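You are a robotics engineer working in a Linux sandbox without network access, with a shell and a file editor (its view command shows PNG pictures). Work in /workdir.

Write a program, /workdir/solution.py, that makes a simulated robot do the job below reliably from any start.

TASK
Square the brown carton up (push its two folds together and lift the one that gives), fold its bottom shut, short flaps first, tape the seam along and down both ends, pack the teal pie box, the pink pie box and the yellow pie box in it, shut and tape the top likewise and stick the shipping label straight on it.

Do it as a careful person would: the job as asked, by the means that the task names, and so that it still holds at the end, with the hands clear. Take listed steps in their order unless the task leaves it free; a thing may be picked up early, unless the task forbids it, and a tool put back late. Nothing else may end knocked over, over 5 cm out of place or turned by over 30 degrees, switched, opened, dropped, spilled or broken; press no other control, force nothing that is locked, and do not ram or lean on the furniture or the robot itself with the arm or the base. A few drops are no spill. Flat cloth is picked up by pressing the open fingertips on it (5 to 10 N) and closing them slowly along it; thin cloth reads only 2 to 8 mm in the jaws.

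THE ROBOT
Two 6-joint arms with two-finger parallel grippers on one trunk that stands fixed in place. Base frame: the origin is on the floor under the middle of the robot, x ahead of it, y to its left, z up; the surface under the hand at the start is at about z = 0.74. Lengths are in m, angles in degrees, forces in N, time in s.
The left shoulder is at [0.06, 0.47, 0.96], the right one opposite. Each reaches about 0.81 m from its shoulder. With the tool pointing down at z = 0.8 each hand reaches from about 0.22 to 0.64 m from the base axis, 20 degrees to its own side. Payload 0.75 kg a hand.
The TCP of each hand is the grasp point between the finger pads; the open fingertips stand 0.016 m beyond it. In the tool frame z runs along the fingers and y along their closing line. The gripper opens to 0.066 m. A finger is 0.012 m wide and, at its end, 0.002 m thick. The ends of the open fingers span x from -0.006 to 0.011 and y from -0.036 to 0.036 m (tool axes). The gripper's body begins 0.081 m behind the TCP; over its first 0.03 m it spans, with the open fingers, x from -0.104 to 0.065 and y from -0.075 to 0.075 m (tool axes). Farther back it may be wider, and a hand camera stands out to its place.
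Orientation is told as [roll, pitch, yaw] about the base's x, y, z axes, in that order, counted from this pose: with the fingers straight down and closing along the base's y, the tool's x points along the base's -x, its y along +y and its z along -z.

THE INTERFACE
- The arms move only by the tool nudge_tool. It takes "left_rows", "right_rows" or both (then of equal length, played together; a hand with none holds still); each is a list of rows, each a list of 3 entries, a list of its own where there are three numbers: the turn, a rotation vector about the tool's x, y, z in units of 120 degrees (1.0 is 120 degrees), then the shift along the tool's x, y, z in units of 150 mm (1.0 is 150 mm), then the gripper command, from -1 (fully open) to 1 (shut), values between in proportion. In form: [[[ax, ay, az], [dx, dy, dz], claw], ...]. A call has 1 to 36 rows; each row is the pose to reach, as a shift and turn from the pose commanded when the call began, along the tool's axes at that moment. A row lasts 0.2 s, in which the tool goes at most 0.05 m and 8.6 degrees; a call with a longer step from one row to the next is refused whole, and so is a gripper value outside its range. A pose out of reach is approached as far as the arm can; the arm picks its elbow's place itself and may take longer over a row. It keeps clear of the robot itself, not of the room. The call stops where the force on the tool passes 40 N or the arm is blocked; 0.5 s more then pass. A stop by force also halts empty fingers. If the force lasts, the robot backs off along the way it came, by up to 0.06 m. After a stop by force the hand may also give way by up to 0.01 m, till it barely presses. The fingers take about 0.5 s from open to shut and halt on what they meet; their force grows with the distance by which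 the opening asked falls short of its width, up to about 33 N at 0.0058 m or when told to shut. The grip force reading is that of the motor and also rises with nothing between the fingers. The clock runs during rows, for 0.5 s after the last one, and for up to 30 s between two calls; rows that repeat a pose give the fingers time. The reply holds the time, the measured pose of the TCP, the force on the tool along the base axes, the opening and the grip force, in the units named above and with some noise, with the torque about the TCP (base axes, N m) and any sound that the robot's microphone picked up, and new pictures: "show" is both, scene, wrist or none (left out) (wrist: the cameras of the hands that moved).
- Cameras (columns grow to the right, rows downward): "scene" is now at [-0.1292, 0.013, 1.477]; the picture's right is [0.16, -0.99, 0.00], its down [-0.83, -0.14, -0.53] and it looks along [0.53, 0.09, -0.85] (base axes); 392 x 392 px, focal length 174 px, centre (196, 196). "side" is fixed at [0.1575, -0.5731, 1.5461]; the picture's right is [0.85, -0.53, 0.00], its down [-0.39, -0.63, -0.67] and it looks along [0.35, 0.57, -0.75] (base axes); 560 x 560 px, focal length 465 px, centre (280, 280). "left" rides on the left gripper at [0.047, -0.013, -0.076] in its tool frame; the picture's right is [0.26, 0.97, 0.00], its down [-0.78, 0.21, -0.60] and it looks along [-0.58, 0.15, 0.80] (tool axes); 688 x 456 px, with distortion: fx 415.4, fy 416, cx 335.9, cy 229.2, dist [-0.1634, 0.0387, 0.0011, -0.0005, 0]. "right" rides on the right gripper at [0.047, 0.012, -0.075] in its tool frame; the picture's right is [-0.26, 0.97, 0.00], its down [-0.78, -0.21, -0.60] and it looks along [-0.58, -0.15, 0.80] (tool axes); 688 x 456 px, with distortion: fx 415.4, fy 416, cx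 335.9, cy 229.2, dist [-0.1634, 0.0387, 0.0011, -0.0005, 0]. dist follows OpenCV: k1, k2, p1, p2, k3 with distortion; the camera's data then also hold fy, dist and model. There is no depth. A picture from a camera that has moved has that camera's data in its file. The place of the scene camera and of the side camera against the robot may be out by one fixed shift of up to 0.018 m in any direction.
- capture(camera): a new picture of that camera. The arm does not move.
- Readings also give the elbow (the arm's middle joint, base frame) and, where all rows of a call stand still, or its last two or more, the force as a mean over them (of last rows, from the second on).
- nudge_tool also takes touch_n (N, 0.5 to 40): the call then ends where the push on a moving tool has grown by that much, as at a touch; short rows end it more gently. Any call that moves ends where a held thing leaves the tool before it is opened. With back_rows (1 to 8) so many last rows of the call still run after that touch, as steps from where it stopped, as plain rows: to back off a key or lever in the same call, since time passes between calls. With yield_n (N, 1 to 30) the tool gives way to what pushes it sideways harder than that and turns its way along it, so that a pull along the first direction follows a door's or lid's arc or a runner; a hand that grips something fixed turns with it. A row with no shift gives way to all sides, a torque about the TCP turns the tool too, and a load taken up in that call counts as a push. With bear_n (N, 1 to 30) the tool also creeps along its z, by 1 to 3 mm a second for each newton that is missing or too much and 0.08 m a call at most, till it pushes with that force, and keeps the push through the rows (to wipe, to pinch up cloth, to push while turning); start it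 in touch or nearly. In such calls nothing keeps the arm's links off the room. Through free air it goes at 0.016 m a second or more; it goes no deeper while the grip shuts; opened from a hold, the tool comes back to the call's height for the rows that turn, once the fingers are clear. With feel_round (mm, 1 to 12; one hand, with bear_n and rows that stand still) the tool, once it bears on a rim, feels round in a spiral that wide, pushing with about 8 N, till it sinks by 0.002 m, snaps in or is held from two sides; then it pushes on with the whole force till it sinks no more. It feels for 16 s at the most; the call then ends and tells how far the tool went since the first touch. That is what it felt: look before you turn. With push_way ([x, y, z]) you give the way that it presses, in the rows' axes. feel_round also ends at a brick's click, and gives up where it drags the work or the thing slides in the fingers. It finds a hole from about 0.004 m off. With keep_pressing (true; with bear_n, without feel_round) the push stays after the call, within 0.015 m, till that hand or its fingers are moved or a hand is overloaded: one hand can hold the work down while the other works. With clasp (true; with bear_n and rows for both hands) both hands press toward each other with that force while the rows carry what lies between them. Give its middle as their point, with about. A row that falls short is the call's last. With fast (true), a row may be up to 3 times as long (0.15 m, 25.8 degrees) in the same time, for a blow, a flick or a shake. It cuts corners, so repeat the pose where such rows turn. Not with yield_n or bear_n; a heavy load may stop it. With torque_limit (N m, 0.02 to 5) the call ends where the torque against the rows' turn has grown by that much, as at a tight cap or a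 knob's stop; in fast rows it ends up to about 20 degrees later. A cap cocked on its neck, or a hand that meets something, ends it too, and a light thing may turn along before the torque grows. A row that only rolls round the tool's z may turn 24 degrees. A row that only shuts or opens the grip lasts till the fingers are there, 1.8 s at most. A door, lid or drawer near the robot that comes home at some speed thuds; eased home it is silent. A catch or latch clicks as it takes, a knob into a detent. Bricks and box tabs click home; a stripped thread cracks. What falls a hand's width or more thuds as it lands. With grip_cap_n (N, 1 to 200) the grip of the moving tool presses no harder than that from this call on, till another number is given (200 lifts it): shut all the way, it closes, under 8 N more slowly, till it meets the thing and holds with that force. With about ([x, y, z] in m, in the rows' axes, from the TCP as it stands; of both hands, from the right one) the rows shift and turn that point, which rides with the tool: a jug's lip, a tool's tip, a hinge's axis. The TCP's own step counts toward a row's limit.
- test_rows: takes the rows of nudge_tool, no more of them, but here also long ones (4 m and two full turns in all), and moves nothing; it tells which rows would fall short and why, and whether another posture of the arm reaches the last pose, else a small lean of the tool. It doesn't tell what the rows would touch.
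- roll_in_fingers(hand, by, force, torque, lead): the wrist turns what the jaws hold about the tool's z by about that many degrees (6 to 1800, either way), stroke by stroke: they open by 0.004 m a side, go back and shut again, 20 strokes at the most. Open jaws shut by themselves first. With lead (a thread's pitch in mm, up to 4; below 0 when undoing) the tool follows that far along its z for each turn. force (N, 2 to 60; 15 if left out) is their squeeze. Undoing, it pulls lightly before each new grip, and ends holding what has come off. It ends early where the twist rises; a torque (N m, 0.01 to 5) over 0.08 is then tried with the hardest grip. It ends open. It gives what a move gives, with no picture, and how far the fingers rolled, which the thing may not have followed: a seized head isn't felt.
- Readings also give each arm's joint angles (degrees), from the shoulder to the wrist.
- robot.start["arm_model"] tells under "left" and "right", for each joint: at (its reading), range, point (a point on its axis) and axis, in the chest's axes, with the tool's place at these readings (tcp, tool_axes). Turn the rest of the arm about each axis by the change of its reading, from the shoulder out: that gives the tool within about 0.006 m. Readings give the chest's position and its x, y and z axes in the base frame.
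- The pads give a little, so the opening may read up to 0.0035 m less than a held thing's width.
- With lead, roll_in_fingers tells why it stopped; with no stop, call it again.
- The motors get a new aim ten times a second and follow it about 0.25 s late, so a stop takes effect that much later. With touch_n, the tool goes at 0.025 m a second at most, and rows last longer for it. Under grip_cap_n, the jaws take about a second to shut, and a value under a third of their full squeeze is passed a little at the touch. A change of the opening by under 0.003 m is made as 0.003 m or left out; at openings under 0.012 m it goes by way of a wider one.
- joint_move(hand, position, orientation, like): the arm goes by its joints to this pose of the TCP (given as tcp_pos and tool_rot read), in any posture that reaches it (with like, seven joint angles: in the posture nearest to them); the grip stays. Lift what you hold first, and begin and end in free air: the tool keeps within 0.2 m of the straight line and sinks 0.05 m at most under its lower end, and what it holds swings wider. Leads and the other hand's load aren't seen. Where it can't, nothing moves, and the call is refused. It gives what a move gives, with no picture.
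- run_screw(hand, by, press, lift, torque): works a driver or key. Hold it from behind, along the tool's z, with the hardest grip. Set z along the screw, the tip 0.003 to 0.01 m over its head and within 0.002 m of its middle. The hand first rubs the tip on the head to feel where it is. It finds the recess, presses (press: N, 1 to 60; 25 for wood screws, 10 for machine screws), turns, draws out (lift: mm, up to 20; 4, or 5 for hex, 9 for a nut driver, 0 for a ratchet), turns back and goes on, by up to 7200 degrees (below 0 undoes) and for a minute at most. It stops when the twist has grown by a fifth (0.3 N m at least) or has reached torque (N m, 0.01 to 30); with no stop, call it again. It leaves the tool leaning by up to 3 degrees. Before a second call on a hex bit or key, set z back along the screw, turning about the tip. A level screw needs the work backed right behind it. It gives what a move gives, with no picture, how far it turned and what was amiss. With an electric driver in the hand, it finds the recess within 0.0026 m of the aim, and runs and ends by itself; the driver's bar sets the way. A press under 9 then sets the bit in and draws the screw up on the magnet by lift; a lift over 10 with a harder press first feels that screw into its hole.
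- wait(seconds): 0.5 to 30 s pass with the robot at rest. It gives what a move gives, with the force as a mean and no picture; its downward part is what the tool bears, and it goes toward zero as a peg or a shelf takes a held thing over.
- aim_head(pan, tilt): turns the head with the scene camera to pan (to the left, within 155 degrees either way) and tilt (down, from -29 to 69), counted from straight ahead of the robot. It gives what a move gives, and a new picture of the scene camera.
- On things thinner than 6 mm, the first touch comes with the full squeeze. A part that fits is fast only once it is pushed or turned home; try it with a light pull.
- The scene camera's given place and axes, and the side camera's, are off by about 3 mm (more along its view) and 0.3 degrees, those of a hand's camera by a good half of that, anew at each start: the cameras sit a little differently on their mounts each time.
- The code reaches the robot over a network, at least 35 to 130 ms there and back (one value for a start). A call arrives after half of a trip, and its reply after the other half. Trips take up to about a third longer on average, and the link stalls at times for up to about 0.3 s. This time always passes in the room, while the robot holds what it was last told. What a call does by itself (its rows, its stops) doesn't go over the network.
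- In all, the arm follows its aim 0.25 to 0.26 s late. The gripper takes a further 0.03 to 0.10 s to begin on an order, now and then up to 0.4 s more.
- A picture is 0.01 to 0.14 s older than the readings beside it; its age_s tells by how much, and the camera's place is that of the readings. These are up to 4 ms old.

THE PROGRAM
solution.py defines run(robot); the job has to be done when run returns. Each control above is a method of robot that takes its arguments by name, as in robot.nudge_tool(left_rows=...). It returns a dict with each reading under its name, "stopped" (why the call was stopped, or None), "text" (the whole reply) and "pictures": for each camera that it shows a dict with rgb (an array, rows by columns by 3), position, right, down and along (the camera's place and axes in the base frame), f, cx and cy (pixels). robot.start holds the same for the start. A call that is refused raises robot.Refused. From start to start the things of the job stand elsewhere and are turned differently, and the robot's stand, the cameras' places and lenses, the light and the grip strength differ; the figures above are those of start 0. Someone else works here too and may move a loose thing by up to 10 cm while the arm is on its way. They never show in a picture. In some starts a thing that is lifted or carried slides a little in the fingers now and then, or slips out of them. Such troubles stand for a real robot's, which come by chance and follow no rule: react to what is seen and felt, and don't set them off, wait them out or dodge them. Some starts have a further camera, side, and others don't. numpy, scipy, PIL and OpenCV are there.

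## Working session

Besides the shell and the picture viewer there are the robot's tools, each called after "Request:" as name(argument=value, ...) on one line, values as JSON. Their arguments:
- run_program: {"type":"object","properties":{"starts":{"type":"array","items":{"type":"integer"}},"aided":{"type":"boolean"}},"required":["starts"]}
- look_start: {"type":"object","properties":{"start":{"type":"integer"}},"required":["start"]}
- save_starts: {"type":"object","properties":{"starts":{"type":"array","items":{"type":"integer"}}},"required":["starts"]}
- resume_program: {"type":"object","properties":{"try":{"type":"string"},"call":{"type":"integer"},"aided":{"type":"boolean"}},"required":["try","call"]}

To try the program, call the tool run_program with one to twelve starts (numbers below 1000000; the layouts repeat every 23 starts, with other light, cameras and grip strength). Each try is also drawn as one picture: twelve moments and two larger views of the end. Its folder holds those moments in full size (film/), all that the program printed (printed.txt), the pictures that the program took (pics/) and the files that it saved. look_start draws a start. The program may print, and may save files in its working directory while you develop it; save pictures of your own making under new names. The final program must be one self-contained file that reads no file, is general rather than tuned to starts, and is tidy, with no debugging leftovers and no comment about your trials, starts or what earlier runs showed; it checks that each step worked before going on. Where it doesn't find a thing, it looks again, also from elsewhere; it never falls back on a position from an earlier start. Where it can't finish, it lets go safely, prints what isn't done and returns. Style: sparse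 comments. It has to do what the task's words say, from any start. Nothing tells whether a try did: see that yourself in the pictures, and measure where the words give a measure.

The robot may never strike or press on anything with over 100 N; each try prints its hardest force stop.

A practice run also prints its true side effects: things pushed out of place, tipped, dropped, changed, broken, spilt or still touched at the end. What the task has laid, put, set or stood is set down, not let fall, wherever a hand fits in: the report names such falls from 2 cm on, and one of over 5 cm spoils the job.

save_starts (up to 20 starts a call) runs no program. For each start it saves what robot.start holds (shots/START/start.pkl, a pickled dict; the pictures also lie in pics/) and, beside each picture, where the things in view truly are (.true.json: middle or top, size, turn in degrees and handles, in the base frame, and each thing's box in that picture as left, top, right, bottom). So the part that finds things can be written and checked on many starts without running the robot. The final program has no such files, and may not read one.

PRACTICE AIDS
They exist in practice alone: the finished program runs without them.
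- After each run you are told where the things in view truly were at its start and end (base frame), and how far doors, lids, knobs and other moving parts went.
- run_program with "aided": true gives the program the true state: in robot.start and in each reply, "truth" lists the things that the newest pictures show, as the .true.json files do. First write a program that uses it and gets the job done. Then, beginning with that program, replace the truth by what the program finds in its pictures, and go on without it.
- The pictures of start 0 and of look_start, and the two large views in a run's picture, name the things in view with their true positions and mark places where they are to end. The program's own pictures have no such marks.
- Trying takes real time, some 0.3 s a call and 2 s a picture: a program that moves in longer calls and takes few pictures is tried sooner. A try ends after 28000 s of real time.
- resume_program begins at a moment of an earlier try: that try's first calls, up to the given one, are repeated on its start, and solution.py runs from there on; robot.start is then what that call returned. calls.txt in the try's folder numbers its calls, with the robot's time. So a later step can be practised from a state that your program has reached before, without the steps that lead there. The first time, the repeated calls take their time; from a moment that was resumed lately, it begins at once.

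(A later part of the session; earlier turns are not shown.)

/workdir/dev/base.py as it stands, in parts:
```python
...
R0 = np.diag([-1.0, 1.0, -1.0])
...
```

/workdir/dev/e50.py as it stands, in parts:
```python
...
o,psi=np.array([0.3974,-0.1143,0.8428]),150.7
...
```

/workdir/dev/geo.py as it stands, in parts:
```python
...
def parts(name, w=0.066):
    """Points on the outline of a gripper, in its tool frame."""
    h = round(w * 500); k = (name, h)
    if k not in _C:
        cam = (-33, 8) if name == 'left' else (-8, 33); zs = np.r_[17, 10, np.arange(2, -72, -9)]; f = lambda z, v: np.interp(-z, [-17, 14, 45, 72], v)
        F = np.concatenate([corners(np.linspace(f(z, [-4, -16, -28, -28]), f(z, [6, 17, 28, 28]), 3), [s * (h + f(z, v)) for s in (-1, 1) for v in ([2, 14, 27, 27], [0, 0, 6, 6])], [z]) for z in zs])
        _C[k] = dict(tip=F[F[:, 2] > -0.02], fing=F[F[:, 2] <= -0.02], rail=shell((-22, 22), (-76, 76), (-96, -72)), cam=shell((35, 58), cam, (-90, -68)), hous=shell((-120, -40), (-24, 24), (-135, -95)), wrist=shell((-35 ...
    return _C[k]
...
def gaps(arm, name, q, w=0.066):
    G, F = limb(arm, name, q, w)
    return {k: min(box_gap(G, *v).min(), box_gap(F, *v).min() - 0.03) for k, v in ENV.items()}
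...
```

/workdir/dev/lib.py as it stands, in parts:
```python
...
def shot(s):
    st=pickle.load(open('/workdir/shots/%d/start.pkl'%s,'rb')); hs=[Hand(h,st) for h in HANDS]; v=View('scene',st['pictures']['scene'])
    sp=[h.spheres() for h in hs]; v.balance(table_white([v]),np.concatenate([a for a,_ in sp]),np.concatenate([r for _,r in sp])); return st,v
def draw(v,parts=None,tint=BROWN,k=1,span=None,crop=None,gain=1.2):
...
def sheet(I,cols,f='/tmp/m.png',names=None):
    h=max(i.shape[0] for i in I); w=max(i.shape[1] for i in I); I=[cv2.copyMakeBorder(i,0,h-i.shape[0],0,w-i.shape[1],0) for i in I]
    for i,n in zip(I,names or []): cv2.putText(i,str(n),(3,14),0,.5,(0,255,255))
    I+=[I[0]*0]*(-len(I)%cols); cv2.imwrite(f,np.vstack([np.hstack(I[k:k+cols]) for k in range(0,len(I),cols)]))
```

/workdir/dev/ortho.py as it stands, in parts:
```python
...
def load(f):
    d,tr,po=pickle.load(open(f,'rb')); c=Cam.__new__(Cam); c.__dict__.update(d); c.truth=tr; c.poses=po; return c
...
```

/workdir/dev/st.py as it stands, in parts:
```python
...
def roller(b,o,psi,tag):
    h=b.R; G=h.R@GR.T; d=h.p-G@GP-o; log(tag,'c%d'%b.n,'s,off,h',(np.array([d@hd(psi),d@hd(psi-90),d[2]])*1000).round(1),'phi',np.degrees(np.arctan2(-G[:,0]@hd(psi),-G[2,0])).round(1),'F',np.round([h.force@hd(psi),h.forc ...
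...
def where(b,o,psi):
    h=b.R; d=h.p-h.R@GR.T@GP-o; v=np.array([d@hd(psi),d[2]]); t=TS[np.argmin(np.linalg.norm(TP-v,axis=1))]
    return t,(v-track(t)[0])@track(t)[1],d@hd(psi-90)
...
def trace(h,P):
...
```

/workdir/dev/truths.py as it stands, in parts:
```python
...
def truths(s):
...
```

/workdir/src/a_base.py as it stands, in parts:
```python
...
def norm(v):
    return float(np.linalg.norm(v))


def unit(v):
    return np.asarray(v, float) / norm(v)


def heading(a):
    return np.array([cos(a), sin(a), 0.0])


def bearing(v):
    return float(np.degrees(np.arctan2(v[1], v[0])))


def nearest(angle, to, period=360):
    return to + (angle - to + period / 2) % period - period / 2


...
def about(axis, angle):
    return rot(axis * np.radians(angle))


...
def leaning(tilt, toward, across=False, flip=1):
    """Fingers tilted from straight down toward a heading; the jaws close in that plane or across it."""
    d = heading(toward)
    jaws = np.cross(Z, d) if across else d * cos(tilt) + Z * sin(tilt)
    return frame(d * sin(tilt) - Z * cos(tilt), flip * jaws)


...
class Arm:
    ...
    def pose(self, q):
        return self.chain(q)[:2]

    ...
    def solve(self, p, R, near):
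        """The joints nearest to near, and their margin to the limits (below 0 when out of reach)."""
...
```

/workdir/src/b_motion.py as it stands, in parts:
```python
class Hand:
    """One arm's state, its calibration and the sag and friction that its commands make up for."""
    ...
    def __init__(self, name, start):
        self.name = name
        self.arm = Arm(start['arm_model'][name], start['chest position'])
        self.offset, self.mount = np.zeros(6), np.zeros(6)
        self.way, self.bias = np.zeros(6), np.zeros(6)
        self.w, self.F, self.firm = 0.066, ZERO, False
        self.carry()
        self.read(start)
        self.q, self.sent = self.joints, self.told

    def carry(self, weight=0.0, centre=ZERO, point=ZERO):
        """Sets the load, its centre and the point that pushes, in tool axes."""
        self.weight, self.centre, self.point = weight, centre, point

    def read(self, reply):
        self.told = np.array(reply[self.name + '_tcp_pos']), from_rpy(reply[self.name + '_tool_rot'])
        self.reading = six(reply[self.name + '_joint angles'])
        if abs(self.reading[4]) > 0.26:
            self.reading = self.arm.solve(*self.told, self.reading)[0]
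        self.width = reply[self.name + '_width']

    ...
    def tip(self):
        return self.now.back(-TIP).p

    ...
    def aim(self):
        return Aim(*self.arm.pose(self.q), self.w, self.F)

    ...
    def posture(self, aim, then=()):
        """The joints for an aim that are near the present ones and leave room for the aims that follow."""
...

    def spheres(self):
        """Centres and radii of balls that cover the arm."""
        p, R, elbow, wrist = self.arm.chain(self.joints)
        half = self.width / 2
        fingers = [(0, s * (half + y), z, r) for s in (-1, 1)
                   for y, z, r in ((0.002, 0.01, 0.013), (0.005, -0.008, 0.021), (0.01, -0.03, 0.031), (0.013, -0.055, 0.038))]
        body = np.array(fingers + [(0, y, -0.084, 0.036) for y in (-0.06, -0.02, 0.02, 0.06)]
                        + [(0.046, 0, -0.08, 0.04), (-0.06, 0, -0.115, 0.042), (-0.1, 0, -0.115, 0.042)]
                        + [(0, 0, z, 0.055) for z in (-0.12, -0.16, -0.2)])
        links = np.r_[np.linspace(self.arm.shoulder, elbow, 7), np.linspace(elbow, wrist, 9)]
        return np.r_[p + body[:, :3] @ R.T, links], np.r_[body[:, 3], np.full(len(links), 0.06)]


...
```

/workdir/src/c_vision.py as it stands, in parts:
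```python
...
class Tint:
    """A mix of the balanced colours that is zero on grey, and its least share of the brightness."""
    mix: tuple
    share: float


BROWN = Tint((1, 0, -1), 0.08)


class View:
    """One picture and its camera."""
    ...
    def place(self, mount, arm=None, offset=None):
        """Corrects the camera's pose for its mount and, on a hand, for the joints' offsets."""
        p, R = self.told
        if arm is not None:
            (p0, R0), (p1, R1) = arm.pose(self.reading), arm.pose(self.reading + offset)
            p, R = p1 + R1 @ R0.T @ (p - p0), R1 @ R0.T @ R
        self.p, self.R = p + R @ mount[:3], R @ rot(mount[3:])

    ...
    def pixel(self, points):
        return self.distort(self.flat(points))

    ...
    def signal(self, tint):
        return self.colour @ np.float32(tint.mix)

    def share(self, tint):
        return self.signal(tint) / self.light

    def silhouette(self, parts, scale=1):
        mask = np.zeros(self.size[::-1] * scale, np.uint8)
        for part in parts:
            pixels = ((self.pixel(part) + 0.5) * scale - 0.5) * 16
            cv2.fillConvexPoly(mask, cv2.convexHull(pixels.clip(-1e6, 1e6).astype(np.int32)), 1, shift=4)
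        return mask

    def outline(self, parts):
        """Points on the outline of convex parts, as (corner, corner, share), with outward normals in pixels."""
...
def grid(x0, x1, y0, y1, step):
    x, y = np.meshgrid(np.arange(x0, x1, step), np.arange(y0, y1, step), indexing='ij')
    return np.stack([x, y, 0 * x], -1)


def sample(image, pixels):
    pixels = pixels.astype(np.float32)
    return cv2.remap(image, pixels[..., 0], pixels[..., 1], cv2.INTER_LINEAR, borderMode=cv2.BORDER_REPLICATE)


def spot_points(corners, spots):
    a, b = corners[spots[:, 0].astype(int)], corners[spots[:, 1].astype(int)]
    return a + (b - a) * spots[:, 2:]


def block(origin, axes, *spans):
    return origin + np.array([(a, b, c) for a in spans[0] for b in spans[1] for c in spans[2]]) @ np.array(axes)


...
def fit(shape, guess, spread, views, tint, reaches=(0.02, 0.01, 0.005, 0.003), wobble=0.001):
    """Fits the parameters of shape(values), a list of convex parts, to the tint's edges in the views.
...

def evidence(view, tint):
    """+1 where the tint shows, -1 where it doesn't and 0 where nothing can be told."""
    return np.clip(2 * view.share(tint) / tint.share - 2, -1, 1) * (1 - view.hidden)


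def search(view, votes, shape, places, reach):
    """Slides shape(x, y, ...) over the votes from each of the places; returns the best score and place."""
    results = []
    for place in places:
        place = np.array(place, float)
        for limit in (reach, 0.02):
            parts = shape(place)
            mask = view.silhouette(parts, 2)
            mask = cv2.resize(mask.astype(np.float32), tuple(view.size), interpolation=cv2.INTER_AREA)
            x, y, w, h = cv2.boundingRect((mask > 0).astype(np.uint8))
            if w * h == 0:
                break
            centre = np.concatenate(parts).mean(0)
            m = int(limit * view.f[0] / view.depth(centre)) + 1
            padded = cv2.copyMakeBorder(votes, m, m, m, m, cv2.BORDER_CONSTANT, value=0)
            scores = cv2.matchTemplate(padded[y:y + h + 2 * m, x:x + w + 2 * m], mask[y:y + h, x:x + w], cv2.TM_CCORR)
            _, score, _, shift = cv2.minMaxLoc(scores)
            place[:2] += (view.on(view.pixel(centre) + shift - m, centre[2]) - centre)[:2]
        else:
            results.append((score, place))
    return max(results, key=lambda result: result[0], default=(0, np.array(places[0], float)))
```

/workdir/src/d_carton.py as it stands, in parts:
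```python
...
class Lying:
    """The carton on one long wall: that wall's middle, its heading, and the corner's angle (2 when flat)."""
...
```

View /tmp/m.png

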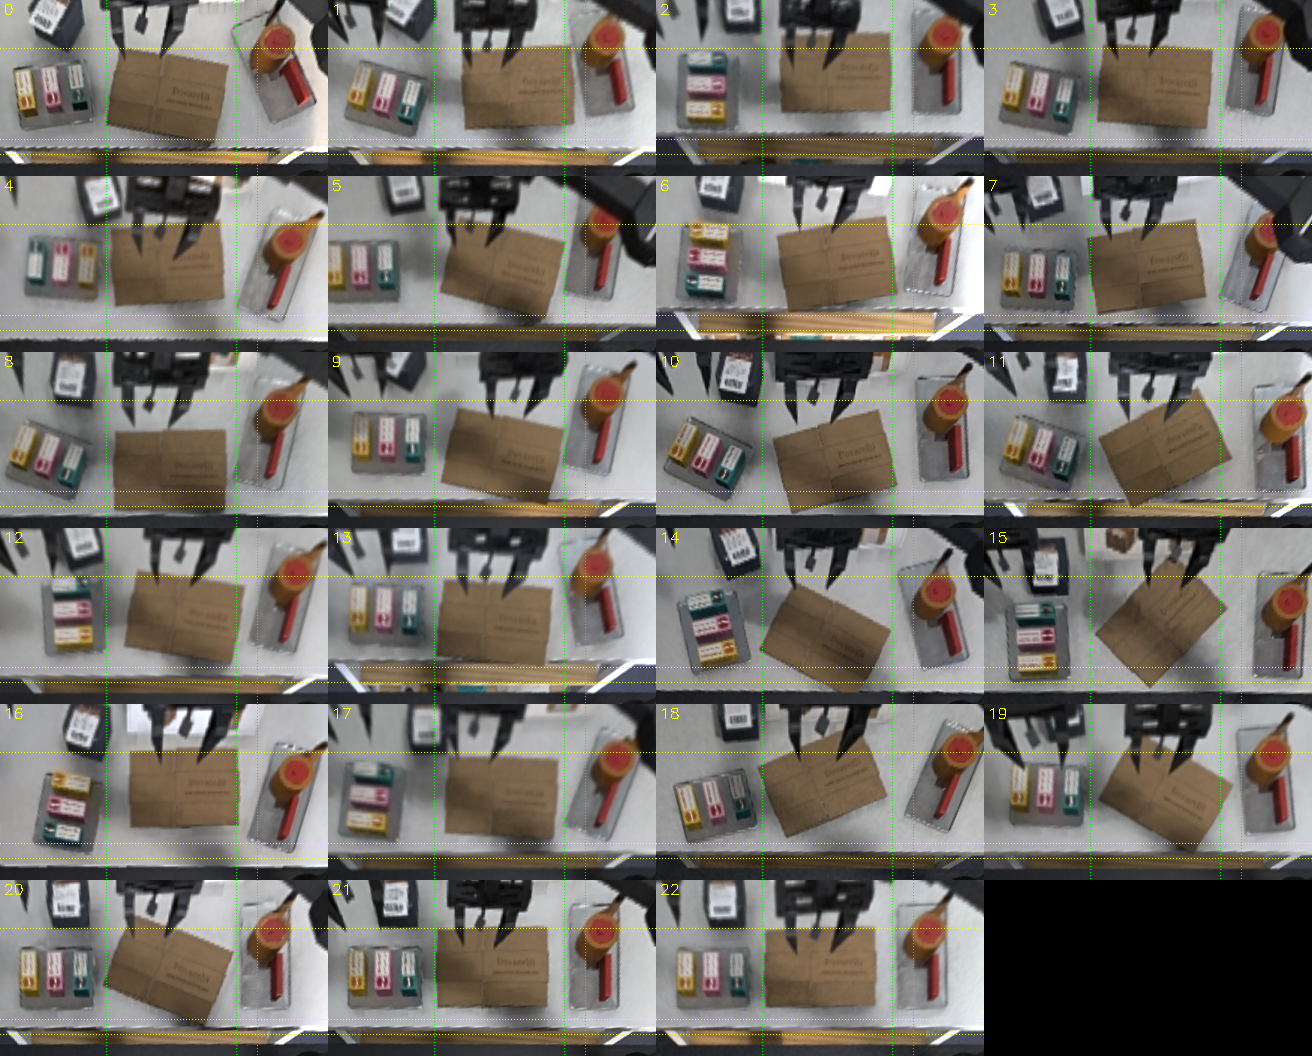

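```bash
cd /workdir
python3 - <<'E'
import re
p='/workdir/src/c_vision.py'; s=open(p).read()
s=s.replace("""            x, y, w, h = cv2.boundingRect((mask > 0).astype(np.uint8))
""","""            mask = 1.6 * mask - 0.6 * cv2.dilate(mask, np.ones((5, 5), np.uint8))
            x, y, w, h = cv2.boundingRect((mask != 0).astype(np.uint8))
""")
open(p,'w').write(s)
p='/workdir/src/b_motion.py'; s=open(p).read()
s=s.replace("""        self.q, self.sent = self.joints, self.told

""","""        self.q, self.sent = self.joints, self.told
        picture, (p, R) = start['pictures'][name], self.told
        self.eye = R.T @ (picture['position'] - p)
        self.gaze = R.T @ unit(picture['along'] - 0.18 * np.asarray(picture['down']))

""",1)
s=s.replace("""    def spheres(self):""","""    def viewing(self, target, turn, tilt, roll, distance):
        \"\"\"The aim from which the camera sees the target; turn counts from the shoulder's line to it.\"\"\"
        R = leaning(tilt, bearing(target - self.arm.shoulder) + turn, True) @ about(Z, roll)
        return Aim(target - R @ (self.eye + self.gaze * distance), R, 0.066)

    def spheres(self):""")
open(p,'w').write(s)
E
cat > /tmp/t3.py <<'E'
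exec(open('/workdir/dev/lib.py').read())
K={'np':np}; exec(open('/workdir/dev/geo.py').read(),K)
st,sv=shot(22); rng=np.random.default_rng(0); C=np.array([0.45,-0.1,-90]); car=Lying(*C,2); mid=car.at(0,0.18,0)
hs={n:Hand(n,st) for n in HANDS}
sig=np.r_[np.radians([1,.5,.5,2,2,2]),[.002]*3,np.radians([.2]*3)]
def info(h,aim,k):
    q=h.posture(aim)
    if h.arm.solve(aim.p,aim.R,q)[1]<0.35 or abs(q[4])<0.3 or abs(q[3])>2.0 or abs(q[5])>2.4 or q[2]<0.7: return None
    G=aim.p+K['hull'](h.name)@aim.R.T
    if G[:,2].min()<0.87 or G[:,0].max()>0.63 or (G[:,1]*(1 if k else -1)).max()>0.22: return None
    v=View(h.name,st['pictures'][h.name]); dark=cv2.dilate((v.rgb.max(-1)<45).astype(np.uint8),np.ones((15,15),np.uint8)); p0,R0=h.told
    v.told=(aim.p+aim.R@R0.T@(v.p-p0),aim.R@R0.T@v.R); v.reading=q; v.place(np.zeros(6),h.arm,np.zeros(6))
    sp,n=v.outline(car.parts())
    if len(sp)<20: return None
    px=v.pixel(spot_points(np.concatenate(car.parts()),sp)).astype(int); ok=dark[px[:,1],px[:,0]]==0; sp,n=sp[ok],n[ok]
    if len(sp)<40: return None
    def f(x):
        y=x[:12]*sig; v.place(y[6:],h.arm,y[:6]); return (v.pixel(spot_points(np.concatenate(Lying(*(C+x[12:15]*[.02,.02,2]),2).parts()),sp))*n).sum(1)+n@x[15:17]*0.6
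    J=np.column_stack([(f(1e-3*e)-f(np.zeros(17)))/1e-3 for e in np.eye(17)])/0.6; Hh=J.T@J*30/len(sp); A=Hh[:15,:15]-Hh[:15,15:]@np.linalg.solve(Hh[15:,15:]+np.eye(2),Hh[15:,:15])
    idx=np.r_[np.arange(12)+12*k,24,25,26]; M=np.zeros((27,27)); M[np.ix_(idx,idx)]=A; return M,q
cand=[]
for k,n in enumerate(HANDS):
    while sum(c[0]==k for c in cand)<260:
        a=(int(rng.integers(-10,11))*10,int(rng.integers(-10,5))*5,int(rng.integers(-10,11))*10,round(rng.uniform(.2,.42),2)); r=info(hs[n],hs[n].viewing(mid+Y*(0.08 if k==0 else -0.02),*a),k)
        if r is not None: cand.append((k,a,*r))
W={'left':[tip(np.array([.335,-.095,.745]),leaning(48,-3,flip=-1)),tip(np.array([.36,-.06,.85]),leaning(45,-30,True,-1)),tip(np.array([.35,-.05,.77]),leaning(7,-90,True)),tip(np.array([.57,.15,.815]),leaning(70,0))],
   'right':[tip(np.array([.4,-.32,.742]),leaning(45,90)),tip(np.array([.36,-.17,.895]),leaning(88,16)),tip(np.array([.36,-.09,.92]),leaning(46,150)),tip(np.array([.45,-.49,.76]),leaning(25,0,True,-1))]}
E_=[]
for k,n in enumerate(HANDS):
    for a in W[n]:
        h=hs[n]; q=h.posture(a); J=np.zeros((3,27)); J[:,12*k:12*k+6]=np.column_stack([(h.arm.pose(q+1e-4*e)[0]-h.arm.pose(q)[0])/1e-4 for e in np.eye(6)])*sig[:6]; E_.append(J)
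E_=np.concatenate(E_); cost=lambda M:np.trace(E_@np.linalg.solve(M,E_.T))
for N in (5,7,9):
    sel=[int(rng.choice([i for i,c in enumerate(cand) if c[0]==k])) for k in (0,1) for _ in range(N)]
    for it in range(3):
        for j in range(2*N):
            M=np.eye(27)+sum(cand[i][2] for i in sel[:j]+sel[j+1:]); sel[j]=min((i for i,c in enumerate(cand) if c[0]==cand[sel[j]][0] and i not in sel[:j]+sel[j+1:]),key=lambda i:cost(M+cand[i][2]))
    M=np.eye(27)+sum(cand[i][2] for i in sel); S=np.linalg.inv(M); print(N,np.sqrt(np.diag(E_@S@E_.T)).reshape(-1,3).round(4).tolist()); print(np.sqrt(np.diag(S))[:12]*sig*np.r_[[57.3]*6,[1e3]*3,[57.3]*3])
    if N==7:
        for i in sorted(sel,key=lambda i:(cand[i][0],cand[i][3][5])): print(cand[i][:2],np.degrees(cand[i][3]).round())
E
time python3 /tmp/t3.py
```

```text
5 [[0.0004, 0.0006, 0.0006], [0.0005, 0.0004, 0.0005], [0.0004, 0.0003, 0.0005], [0.0005, 0.0005, 0.0005], [0.0005, 0.0005, 0.0003], [0.0004, 0.0006, 0.0004], [0.0006, 0.0004, 0.0004], [0.0005, 0.0005, 0.0003]]
[0.0405 0.1045 0.1428 0.0549 0.0938 0.2317 0.4604 0.4611 0.5964 0.0662 0.1296 0.165 ]
7 [[0.0003, 0.0006, 0.0005], [0.0004, 0.0004, 0.0004], [0.0003, 0.0003, 0.0004], [0.0005, 0.0004, 0.0005], [0.0004, 0.0004, 0.0003], [0.0003, 0.0005, 0.0004], [0.0004, 0.0003, 0.0003], [0.0003, 0.0004, 0.0003]]
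[0.0333 0.0886 0.1296 0.0459 0.0803 0.2234 0.4097 0.4057 0.4718 0.0543 0.1268 0.1637]
(0, (-40, 20, 30, 0.33)) [ 38.  45.  51.  17.  74. -91.]
(0, (-50, 20, 10, 0.36)) [ 35.  43.  49.  19.  81. -82.]
(0, (10, 20, 40, 0.3)) [ 55.  29.  82.  -5.  49. -28.]
(0, (70, 20, 100, 0.35)) [ 67.  42.  46. -20.  89. -18.]
(0, (-50, 20, -80, 0.27)) [51. 47. 50. 17. 72. 22.]
(0, (40, 20, 0, 0.35)) [ 75.  43.  52. -18.  76.  62.]
(0, (-30, 20, -100, 0.31)) [57. 46. 43. 10. 74. 70.]
(1, (80, 20, 0, 0.41)) [  -0.   26.   73.   18.   90. -117.]
(1, (10, -15, -90, 0.27)) [  30.   49.   42.   -4.  103. -106.]
(1, (100, -40, -10, 0.27)) [ 57.  30.  85. -40.  79. -75.]
(1, (-100, -50, -80, 0.34)) [ -5.  25.  97.  42.  89. -32.]
(1, (-20, 20, -10, 0.34)) [ 55.  -9. 130. -18.  45.  42.]
(1, (-70, 20, -30, 0.36)) [ 67.  18.  92. -20.  75.  78.]
(1, (-30, -5, 100, 0.26)) [ 37.  47.  48.   3.  89. 132.]
9 [[0.0003, 0.0005, 0.0004], [0.0003, 0.0003, 0.0004], [0.0003, 0.0002, 0.0004], [0.0004, 0.0004, 0.0004], [0.0003, 0.0003, 0.0002], [0.0003, 0.0004, 0.0003], [0.0004, 0.0003, 0.0003], [0.0003, 0.0004, 0.0002]]
[0.0299 0.078  0.1095 0.0412 0.0697 0.2208 0.3626 0.3478 0.4362 0.0477 0.1249 0.1627]
real	0m27.323s
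user	0m27.368s
sys	0m0.059s
```

```bash
cd /workdir; ls runs/0{40,57,60}*/*.pkl; python3 - <<'P'
import cv2,glob,numpy as np,pickle
I=[cv2.imread('shots/%d/pics/000_left.png'%s) for s in (2,11,15)]
for f in ('runs/057_start22/gun.pkl','runs/057_start22/g0.pkl','runs/057_start22/g3.pkl'):
    I.append(pickle.load(open(f,'rb'))[0]['rgb'][...,::-1])
I=[cv2.resize(np.clip(i*1.25,0,255).astype(np.uint8),(516,342)) for i in I]
cv2.imwrite('/tmp/m.png',np.vstack([np.hstack(I[:3]),np.hstack(I[3:])]))
P
```

```text
runs/040_start22/gun.pkl
runs/040_start22/l1.pkl
runs/040_start22/l2.pkl
runs/040_start22/l3.pkl
runs/040_start22/l4.pkl
runs/057_start22/g0.pkl
runs/057_start22/g1.pkl
runs/057_start22/g2.pkl
runs/057_start22/g3.pkl
runs/057_start22/g4.pkl
runs/057_start22/gun.pkl
runs/060_start22/g3.pkl
runs/060_start22/gun.pkl
runs/060_start22/h1.pkl
runs/060_start22/h2.pkl
```

View /tmp/m.png

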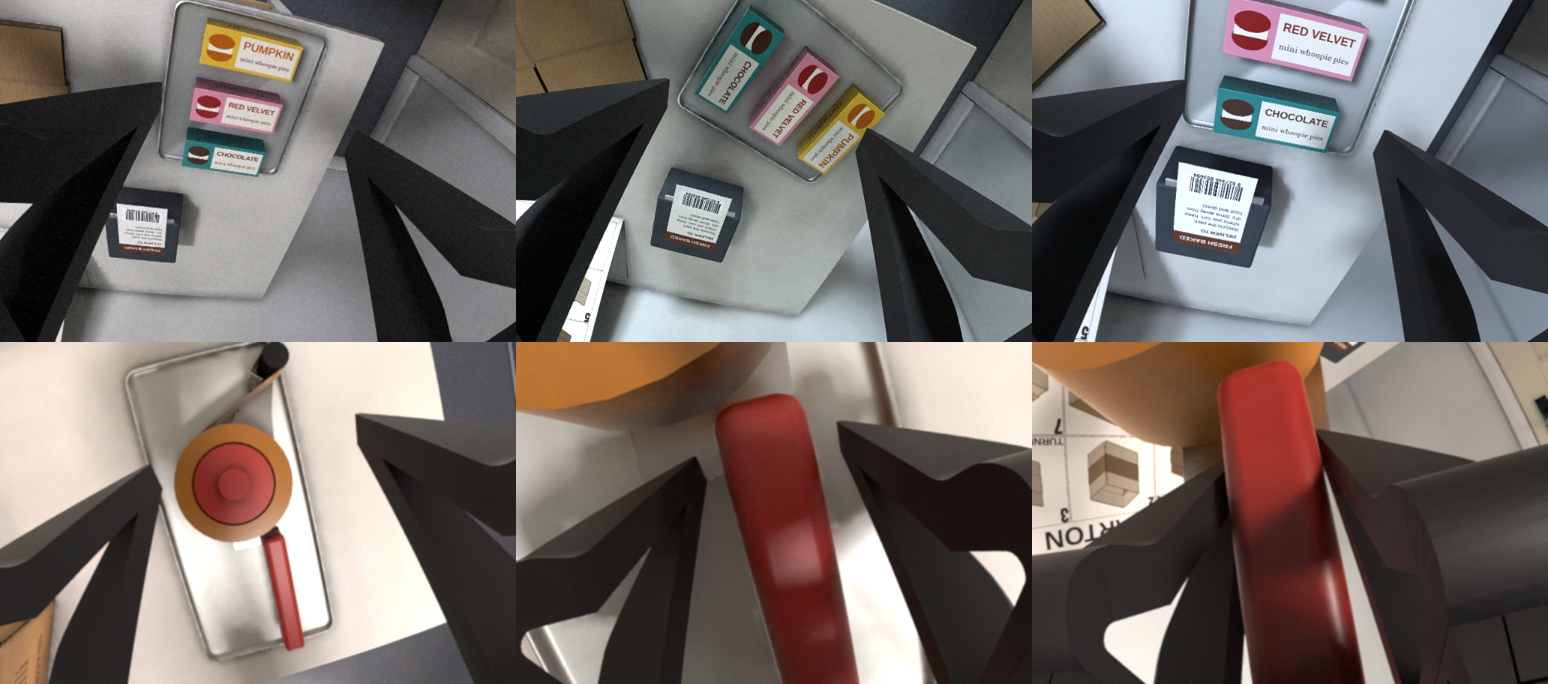

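```bash
cd /workdir; python3 - <<'E'
p='/workdir/src/c_vision.py'; s=open(p).read()
s=s.replace('''    """A mix of the balanced colours that is zero on grey, and its least share of the brightness."""
    mix: tuple
    share: float


BROWN = Tint((1, 0, -1), 0.08)
''','''    """A mix of the balanced colours, plus a base, and the share of the brightness from which it counts."""
    mix: tuple
    share: float
    base: float = 0.0


BROWN = Tint((1, 0, -1), 0.08)
RED = Tint((1, -0.5, -0.5), 0.17)
DARK = Tint((-1, -1, -1), 0.1, 1.6)
WHITE = Tint((1, 1, 1), 0.15, -1.5)
PIE_TINTS = {'teal': Tint((-1, 0.5, 0.5), 0.07), 'pink': Tint((0.5, -1, 0.5), 0.04), 'yellow': Tint((0.2, 0.8, -1), 0.15)}
''')
s=s.replace("return self.colour @ np.float32(tint.mix)","return self.colour @ np.float32(tint.mix) + tint.base")
s=s.replace('''def evidence(view, tint):
    """+1 where the tint shows, -1 where it doesn't and 0 where nothing can be told."""
    return np.clip(2 * view.share(tint) / tint.share - 2, -1, 1) * (1 - view.hidden)
''','''def evidence(view, tint, fill=0.0):
    """+1 where the tint shows, -1 where it doesn't and 0 where nothing can be told; fill closes gaps."""
    votes = np.clip(2 * view.share(tint) / tint.share - 2, -1, 1) * (1 - view.hidden)
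    size = int(fill * view.f[0] * view.R[2, 2] / (TABLE - view.p[2])) // 2 * 2 + 1
    return cv2.morphologyEx(votes, cv2.MORPH_CLOSE, np.ones((max(size, 1),) * 2, np.uint8))
''')
s=s.replace('''    """Slides shape(x, y, ...) over the votes from each of the places; returns the best score and place."""''','''    """Slides shape(x, y, ...) over the votes from each of the places; returns the best score (to 1) and place."""''')
s=s.replace("results.append((score, place))\n    return max(results, key=lambda result: result[0], default=(0, np.array(places[0], float)))","results.append((score, abs(mask).sum(), place))\n    score, most, place = max(results, key=lambda result: result[0], default=(0, 1, np.array(places[0], float)))\n    return score / most, place")
open(p,'w').write(s)
E
cat > src/e_things.py <<'E'
# ---------------------------------------------------------------- the other things

GUN_LEVEL, PIE_LEVEL, LABEL_LEVEL = TABLE + 0.033, TABLE + 0.022, TABLE + 0.075
LABEL_LENGTH, LABEL_BAND = 0.114, 0.014


def level(yaw):
    return heading(yaw), heading(yaw + 90), Z


def gun_parts(roller, axes):
    """Roll and handle. From the roller's middle the axes run forward, toward the roll and along the roller."""
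    ring = [(0.0545 * cos(a) - 0.1045, 0.0545 * sin(a) + 0.06, z) for a in range(0, 360, 20) for z in (-0.025, 0.024)]
    bar = [(u, 0.033 + w * s, z * t) for u in (-0.2945, -0.1645) for w, z in ((0.011, 0.01), (0.007, 0.014))
           for s in (-1, 1) for t in (-1, 1)]
    return [roller + np.array(points) @ np.array(axes) for points in (ring, bar)]


def lying_gun(values):
    return gun_parts(np.r_[values[:2], GUN_LEVEL], level(values[2]))


def pie_parts(values):
    z = values[3] if len(values) > 3 else PIE_LEVEL
    return [block(np.r_[values[:2], z], level(values[2]), (-0.059, 0.059), (-0.024, 0.024), (-0.018, 0.018))]


def feeder_parts(values):
    return [block(np.r_[values[:2], TABLE], level(values[2]), (-0.059, 0.059), (-0.06, 0.06), (0, 0.073))]


def label_parts(values):
    """The label's white part, from the middle of its free edge."""
    return [block(np.r_[values[:2], LABEL_LEVEL], level(values[2]), (0, LABEL_LENGTH - LABEL_BAND), (-0.038, 0.038), (0,))]


def area(view, x0, x1, y0, y1, height):
    """The pixels that show a piece of the table and what stands on it."""
    return view.silhouette([block(Z * TABLE, np.eye(3), (x0, x1), (y0, y1), (0, height))])


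def find(view, shape, tint, region, yaws, fill=0.0, height=0.04):
    """Searches a region (x0, x1, y0, y1) of the table for a shape; returns its score and (x, y, yaw)."""
    x0, x1, y0, y1 = region
    votes = np.where(area(view, *region, height), evidence(view, tint, fill), -1).astype(np.float32)
    middle = (x0 + x1) / 2, (y0 + y1) / 2
    score, place = search(view, votes, shape, [(*middle, yaw) for yaw in yaws], max(x1 - x0, y1 - y0) / 2)
    if score > 0:
        score, place = search(view, votes, shape, [(*place[:2], yaw) for yaw in yaws], 0.02)
    return score, place


def table_edge(view):
    """Where the table begins, ahead of the robot."""
    points = grid(0.15, 0.42, -0.55, 0.3, 0.004) + Z * TABLE
    pixels = view.pixel(points)
    plain = (abs(sample(view.share(BROWN), pixels)) < 0.05) & (sample(view.light, pixels) > 1.9)
    rows = plain.mean(1)
    steps = [rows[i:i + 4].min() - rows[i - 4:i].min() for i in range(4, len(rows) - 4)]
    return points[4 + int(np.argmax(steps)), 0, 0]


E
cat > /tmp/t4.py <<'E'
exec(open('/workdir/dev/lib.py').read())
I=[]; out={}
for s in range(23):
    st,v=shot(s); T=truths(s); t=T['brown carton'][0]; t0=time.time()
    sh=lambda x:Lying(*x,2).parts(); edge=table_edge(v); sc,pl=find(v,sh,BROWN,(edge-0.02,0.75,-0.45,0.2),range(-175,0,8),height=0.01)
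    f=fit(sh,pl,[.02,.02,8],[v],BROWN); d=f.values[:2]-t['centre'][:2]; v.p=v.p-np.r_[d,0]; edge=table_edge(v); msg='%d C %.2f %.2f %.0f edge %.3f'%(s,sc,f.match,norm(d)*1e3,edge); P=[]; o=out[s]=dict(edge=edge,pies={})
    for c,ti in PIE_TINTS.items():
        sc,pl=find(v,pie_parts,ti,(edge+.02,0.7,-0.1,0.5),range(0,180,10),0.03); e=min(T['pie box'],key=lambda t:norm(pl[:2]-t['centre'][:2])); msg+=' %s %.2f %.0f %.0f'%(c[0],sc,norm(pl[:2]-e['centre'][:2])*1e3,nearest(pl[2]-e['yaw'],0,180)); P+=pie_parts(pl); o['pies'][c]=np.r_[e['centre'][:2],e['yaw']]
    sc,pl=find(v,lying_gun,RED,(edge,0.8,-0.75,-0.25),range(-90,91,6),height=0.06); f=fit(lying_gun,pl,[.02,.02,8],[v],RED); msg+=' gun %.2f %.2f %s'%(sc,f.match,f.values.round(3)); P+=lying_gun(f.values); o['gun']=f.values
    sc,pl=find(v,feeder_parts,DARK,(0.45,0.76,-0.08,0.36),range(-45,45,10),0.1,0.08); e=T['shipping label'][0]; fc=np.array(e['centre'])+heading(e['yaw']+90)*0.026; msg+=' feeder %.2f %.0f %.0f'%(sc,norm(pl[:2]-fc[:2])*1e3,nearest(pl[2]-e['yaw'],0,90)); P+=feeder_parts(pl); o['feeder']=np.r_[fc[:2],e['yaw']+90]
    print(msg,'%.1fs'%(time.time()-t0))
    if s%4==0: I.append(draw(v,P,RED,k=2.5,crop=(np.array([.48,-.12,.74]),(620,250))))
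sheet(I,2); pickle.dump(out,open('/workdir/dev/layouts.pkl','wb'))
E
python3 /tmp/t4.py
```

```text
0 C 0.95 1.00 17 edge 0.274 t 0.17 223 -7 p 0.28 8 -7 y 0.17 23 23 gun 0.66 0.99 [ 0.681 -0.486 24.319] feeder 0.75 142 24 0.5s
1 C 0.90 0.99 15 edge 0.274 t 0.23 7 -14 p 0.39 12 -24 y 0.21 12 -24 gun 0.64 0.98 [ 0.695 -0.522 11.191] feeder 0.59 9 -2 0.5s
2 C 0.79 0.98 15 edge 0.322 t 0.15 15 32 p 0.38 3 2 y 0.17 309 -8 gun 0.59 0.89 [ 0.688 -0.566  1.448] feeder 0.58 11 -5 0.6s
3 C 0.93 1.00 9 edge 0.274 t 0.21 14 -8 p 0.40 7 -8 y 0.23 4 -8 gun 0.64 0.83 [ 0.684 -0.566 -8.103] feeder 0.74 166 -24 0.6s
4 C 0.86 0.99 2 edge 0.226 t 0.19 282 -85 p 0.30 3 -5 y 0.19 282 -85 gun 0.61 0.78 [  0.577  -0.607 -19.498] feeder 0.67 141 -23 0.6s
5 C 0.89 1.00 12 edge 0.274 t 0.16 322 89 p 0.34 1 -11 y 0.16 322 89 gun 0.54 0.86 [  0.66  -0.56 -10.71] feeder 0.75 6 -6 0.6s
6 C 0.93 0.96 15 edge 0.322 t 0.28 10 -15 p 0.48 3 -5 y 0.13 13 -25 gun 0.61 0.73 [ 0.672 -0.585 -7.624] feeder 0.84 7 7 0.6s
7 C 0.92 1.00 13 edge 0.278 t 0.16 10 -16 p 0.37 5 -16 y 0.24 8 4 gun 0.46 0.93 [  0.609  -0.601 -19.288] feeder 0.48 273 -5 0.6s
8 C 0.91 0.99 20 edge 0.222 t 0.33 9 -9 p 0.41 4 -9 y 0.19 12 -9 gun 0.63 0.85 [  0.614  -0.565 -12.395] feeder 0.75 5 4 0.6s
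9 C 0.91 0.89 6 edge 0.274 t 0.21 238 -88 p 0.29 10 -18 y 0.21 238 -88 gun 0.59 0.78 [  0.657  -0.563 -12.2  ] feeder 0.44 12 4 0.6s
10 C 0.91 1.00 6 edge 0.226 t 0.40 7 -4 p 0.46 9 -14 y 0.28 5 -4 gun 0.64 0.85 [ 0.646 -0.583  3.263] feeder 0.77 128 7 0.6s
11 C 0.93 0.95 6 edge 0.278 t 0.32 4 -12 p 0.43 5 -2 y 0.31 4 -12 gun 0.70 0.97 [ 0.614 -0.615  2.298] feeder 0.62 135 7 0.6s
12 C 0.91 0.99 8 edge 0.278 t 0.18 262 -43 p 0.33 10 27 y 0.18 262 -43 gun 0.64 0.85 [  0.644  -0.621 -14.932] feeder 0.68 170 -22 0.6s
13 C 0.87 0.78 15 edge 0.326 t 0.20 4 -7 p 0.32 11 -17 y 0.19 197 53 gun 0.55 0.99 [ 0.694 -0.483 12.104] feeder 0.27 7 -16 0.6s
14 C 0.91 0.94 10 edge 0.226 t 0.34 12 27 p 0.41 3 7 y 0.16 8 17 gun 0.59 0.87 [ 0.618 -0.524 15.338] feeder 0.78 140 -27 0.6s
15 C 0.89 0.99 3 edge 0.222 t 0.37 4 7 p 0.41 13 27 y 0.16 17 37 gun 0.69 0.83 [ 0.574 -0.626 -0.31 ] feeder 0.70 235 35 0.6s
16 C 0.86 0.99 12 edge 0.230 t 0.24 6 -9 p 0.41 4 -9 y 0.17 18 -29 gun 0.68 0.77 [  0.567  -0.624 -16.448] feeder 0.82 17 3 0.6s
17 C 0.89 0.98 11 edge 0.274 t 0.21 319 -3 p 0.39 15 37 y 0.21 319 -3 gun 0.59 0.89 [  0.605  -0.607 -20.133] feeder 0.49 20 -14 0.6s
18 C 0.85 0.98 2 edge 0.278 t 0.11 16 6 p 0.27 4 -4 y 0.11 15 16 gun 0.64 0.72 [  0.626  -0.655 -22.892] feeder 0.78 177 -10 0.6s
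19 C 0.89 0.98 8 edge 0.274 t 0.14 16 -7 p 0.31 9 -7 y 0.14 234 83 gun 0.65 0.81 [ 0.65  -0.558  6.908] feeder 0.26 180 -8 0.6s
20 C 0.92 0.99 12 edge 0.278 t 0.23 9 -10 p 0.38 7 -10 y 0.19 13 -10 gun 0.60 0.82 [ 0.643 -0.522  1.087] feeder 0.73 136 -5 0.5s
21 C 0.87 1.00 12 edge 0.274 t 0.25 2 0 p 0.34 3 -10 y 0.19 6 0 gun 0.68 0.79 [ 0.644 -0.525  0.769] feeder 0.64 162 -15 0.6s
22 C 0.86 0.99 1 edge 0.278 t 0.18 298 80 p 0.33 4 -10 y 0.10 30 40 gun 0.60 0.91 [ 0.646 -0.525  0.489] feeder 0.72 3 -5 0.6s
```

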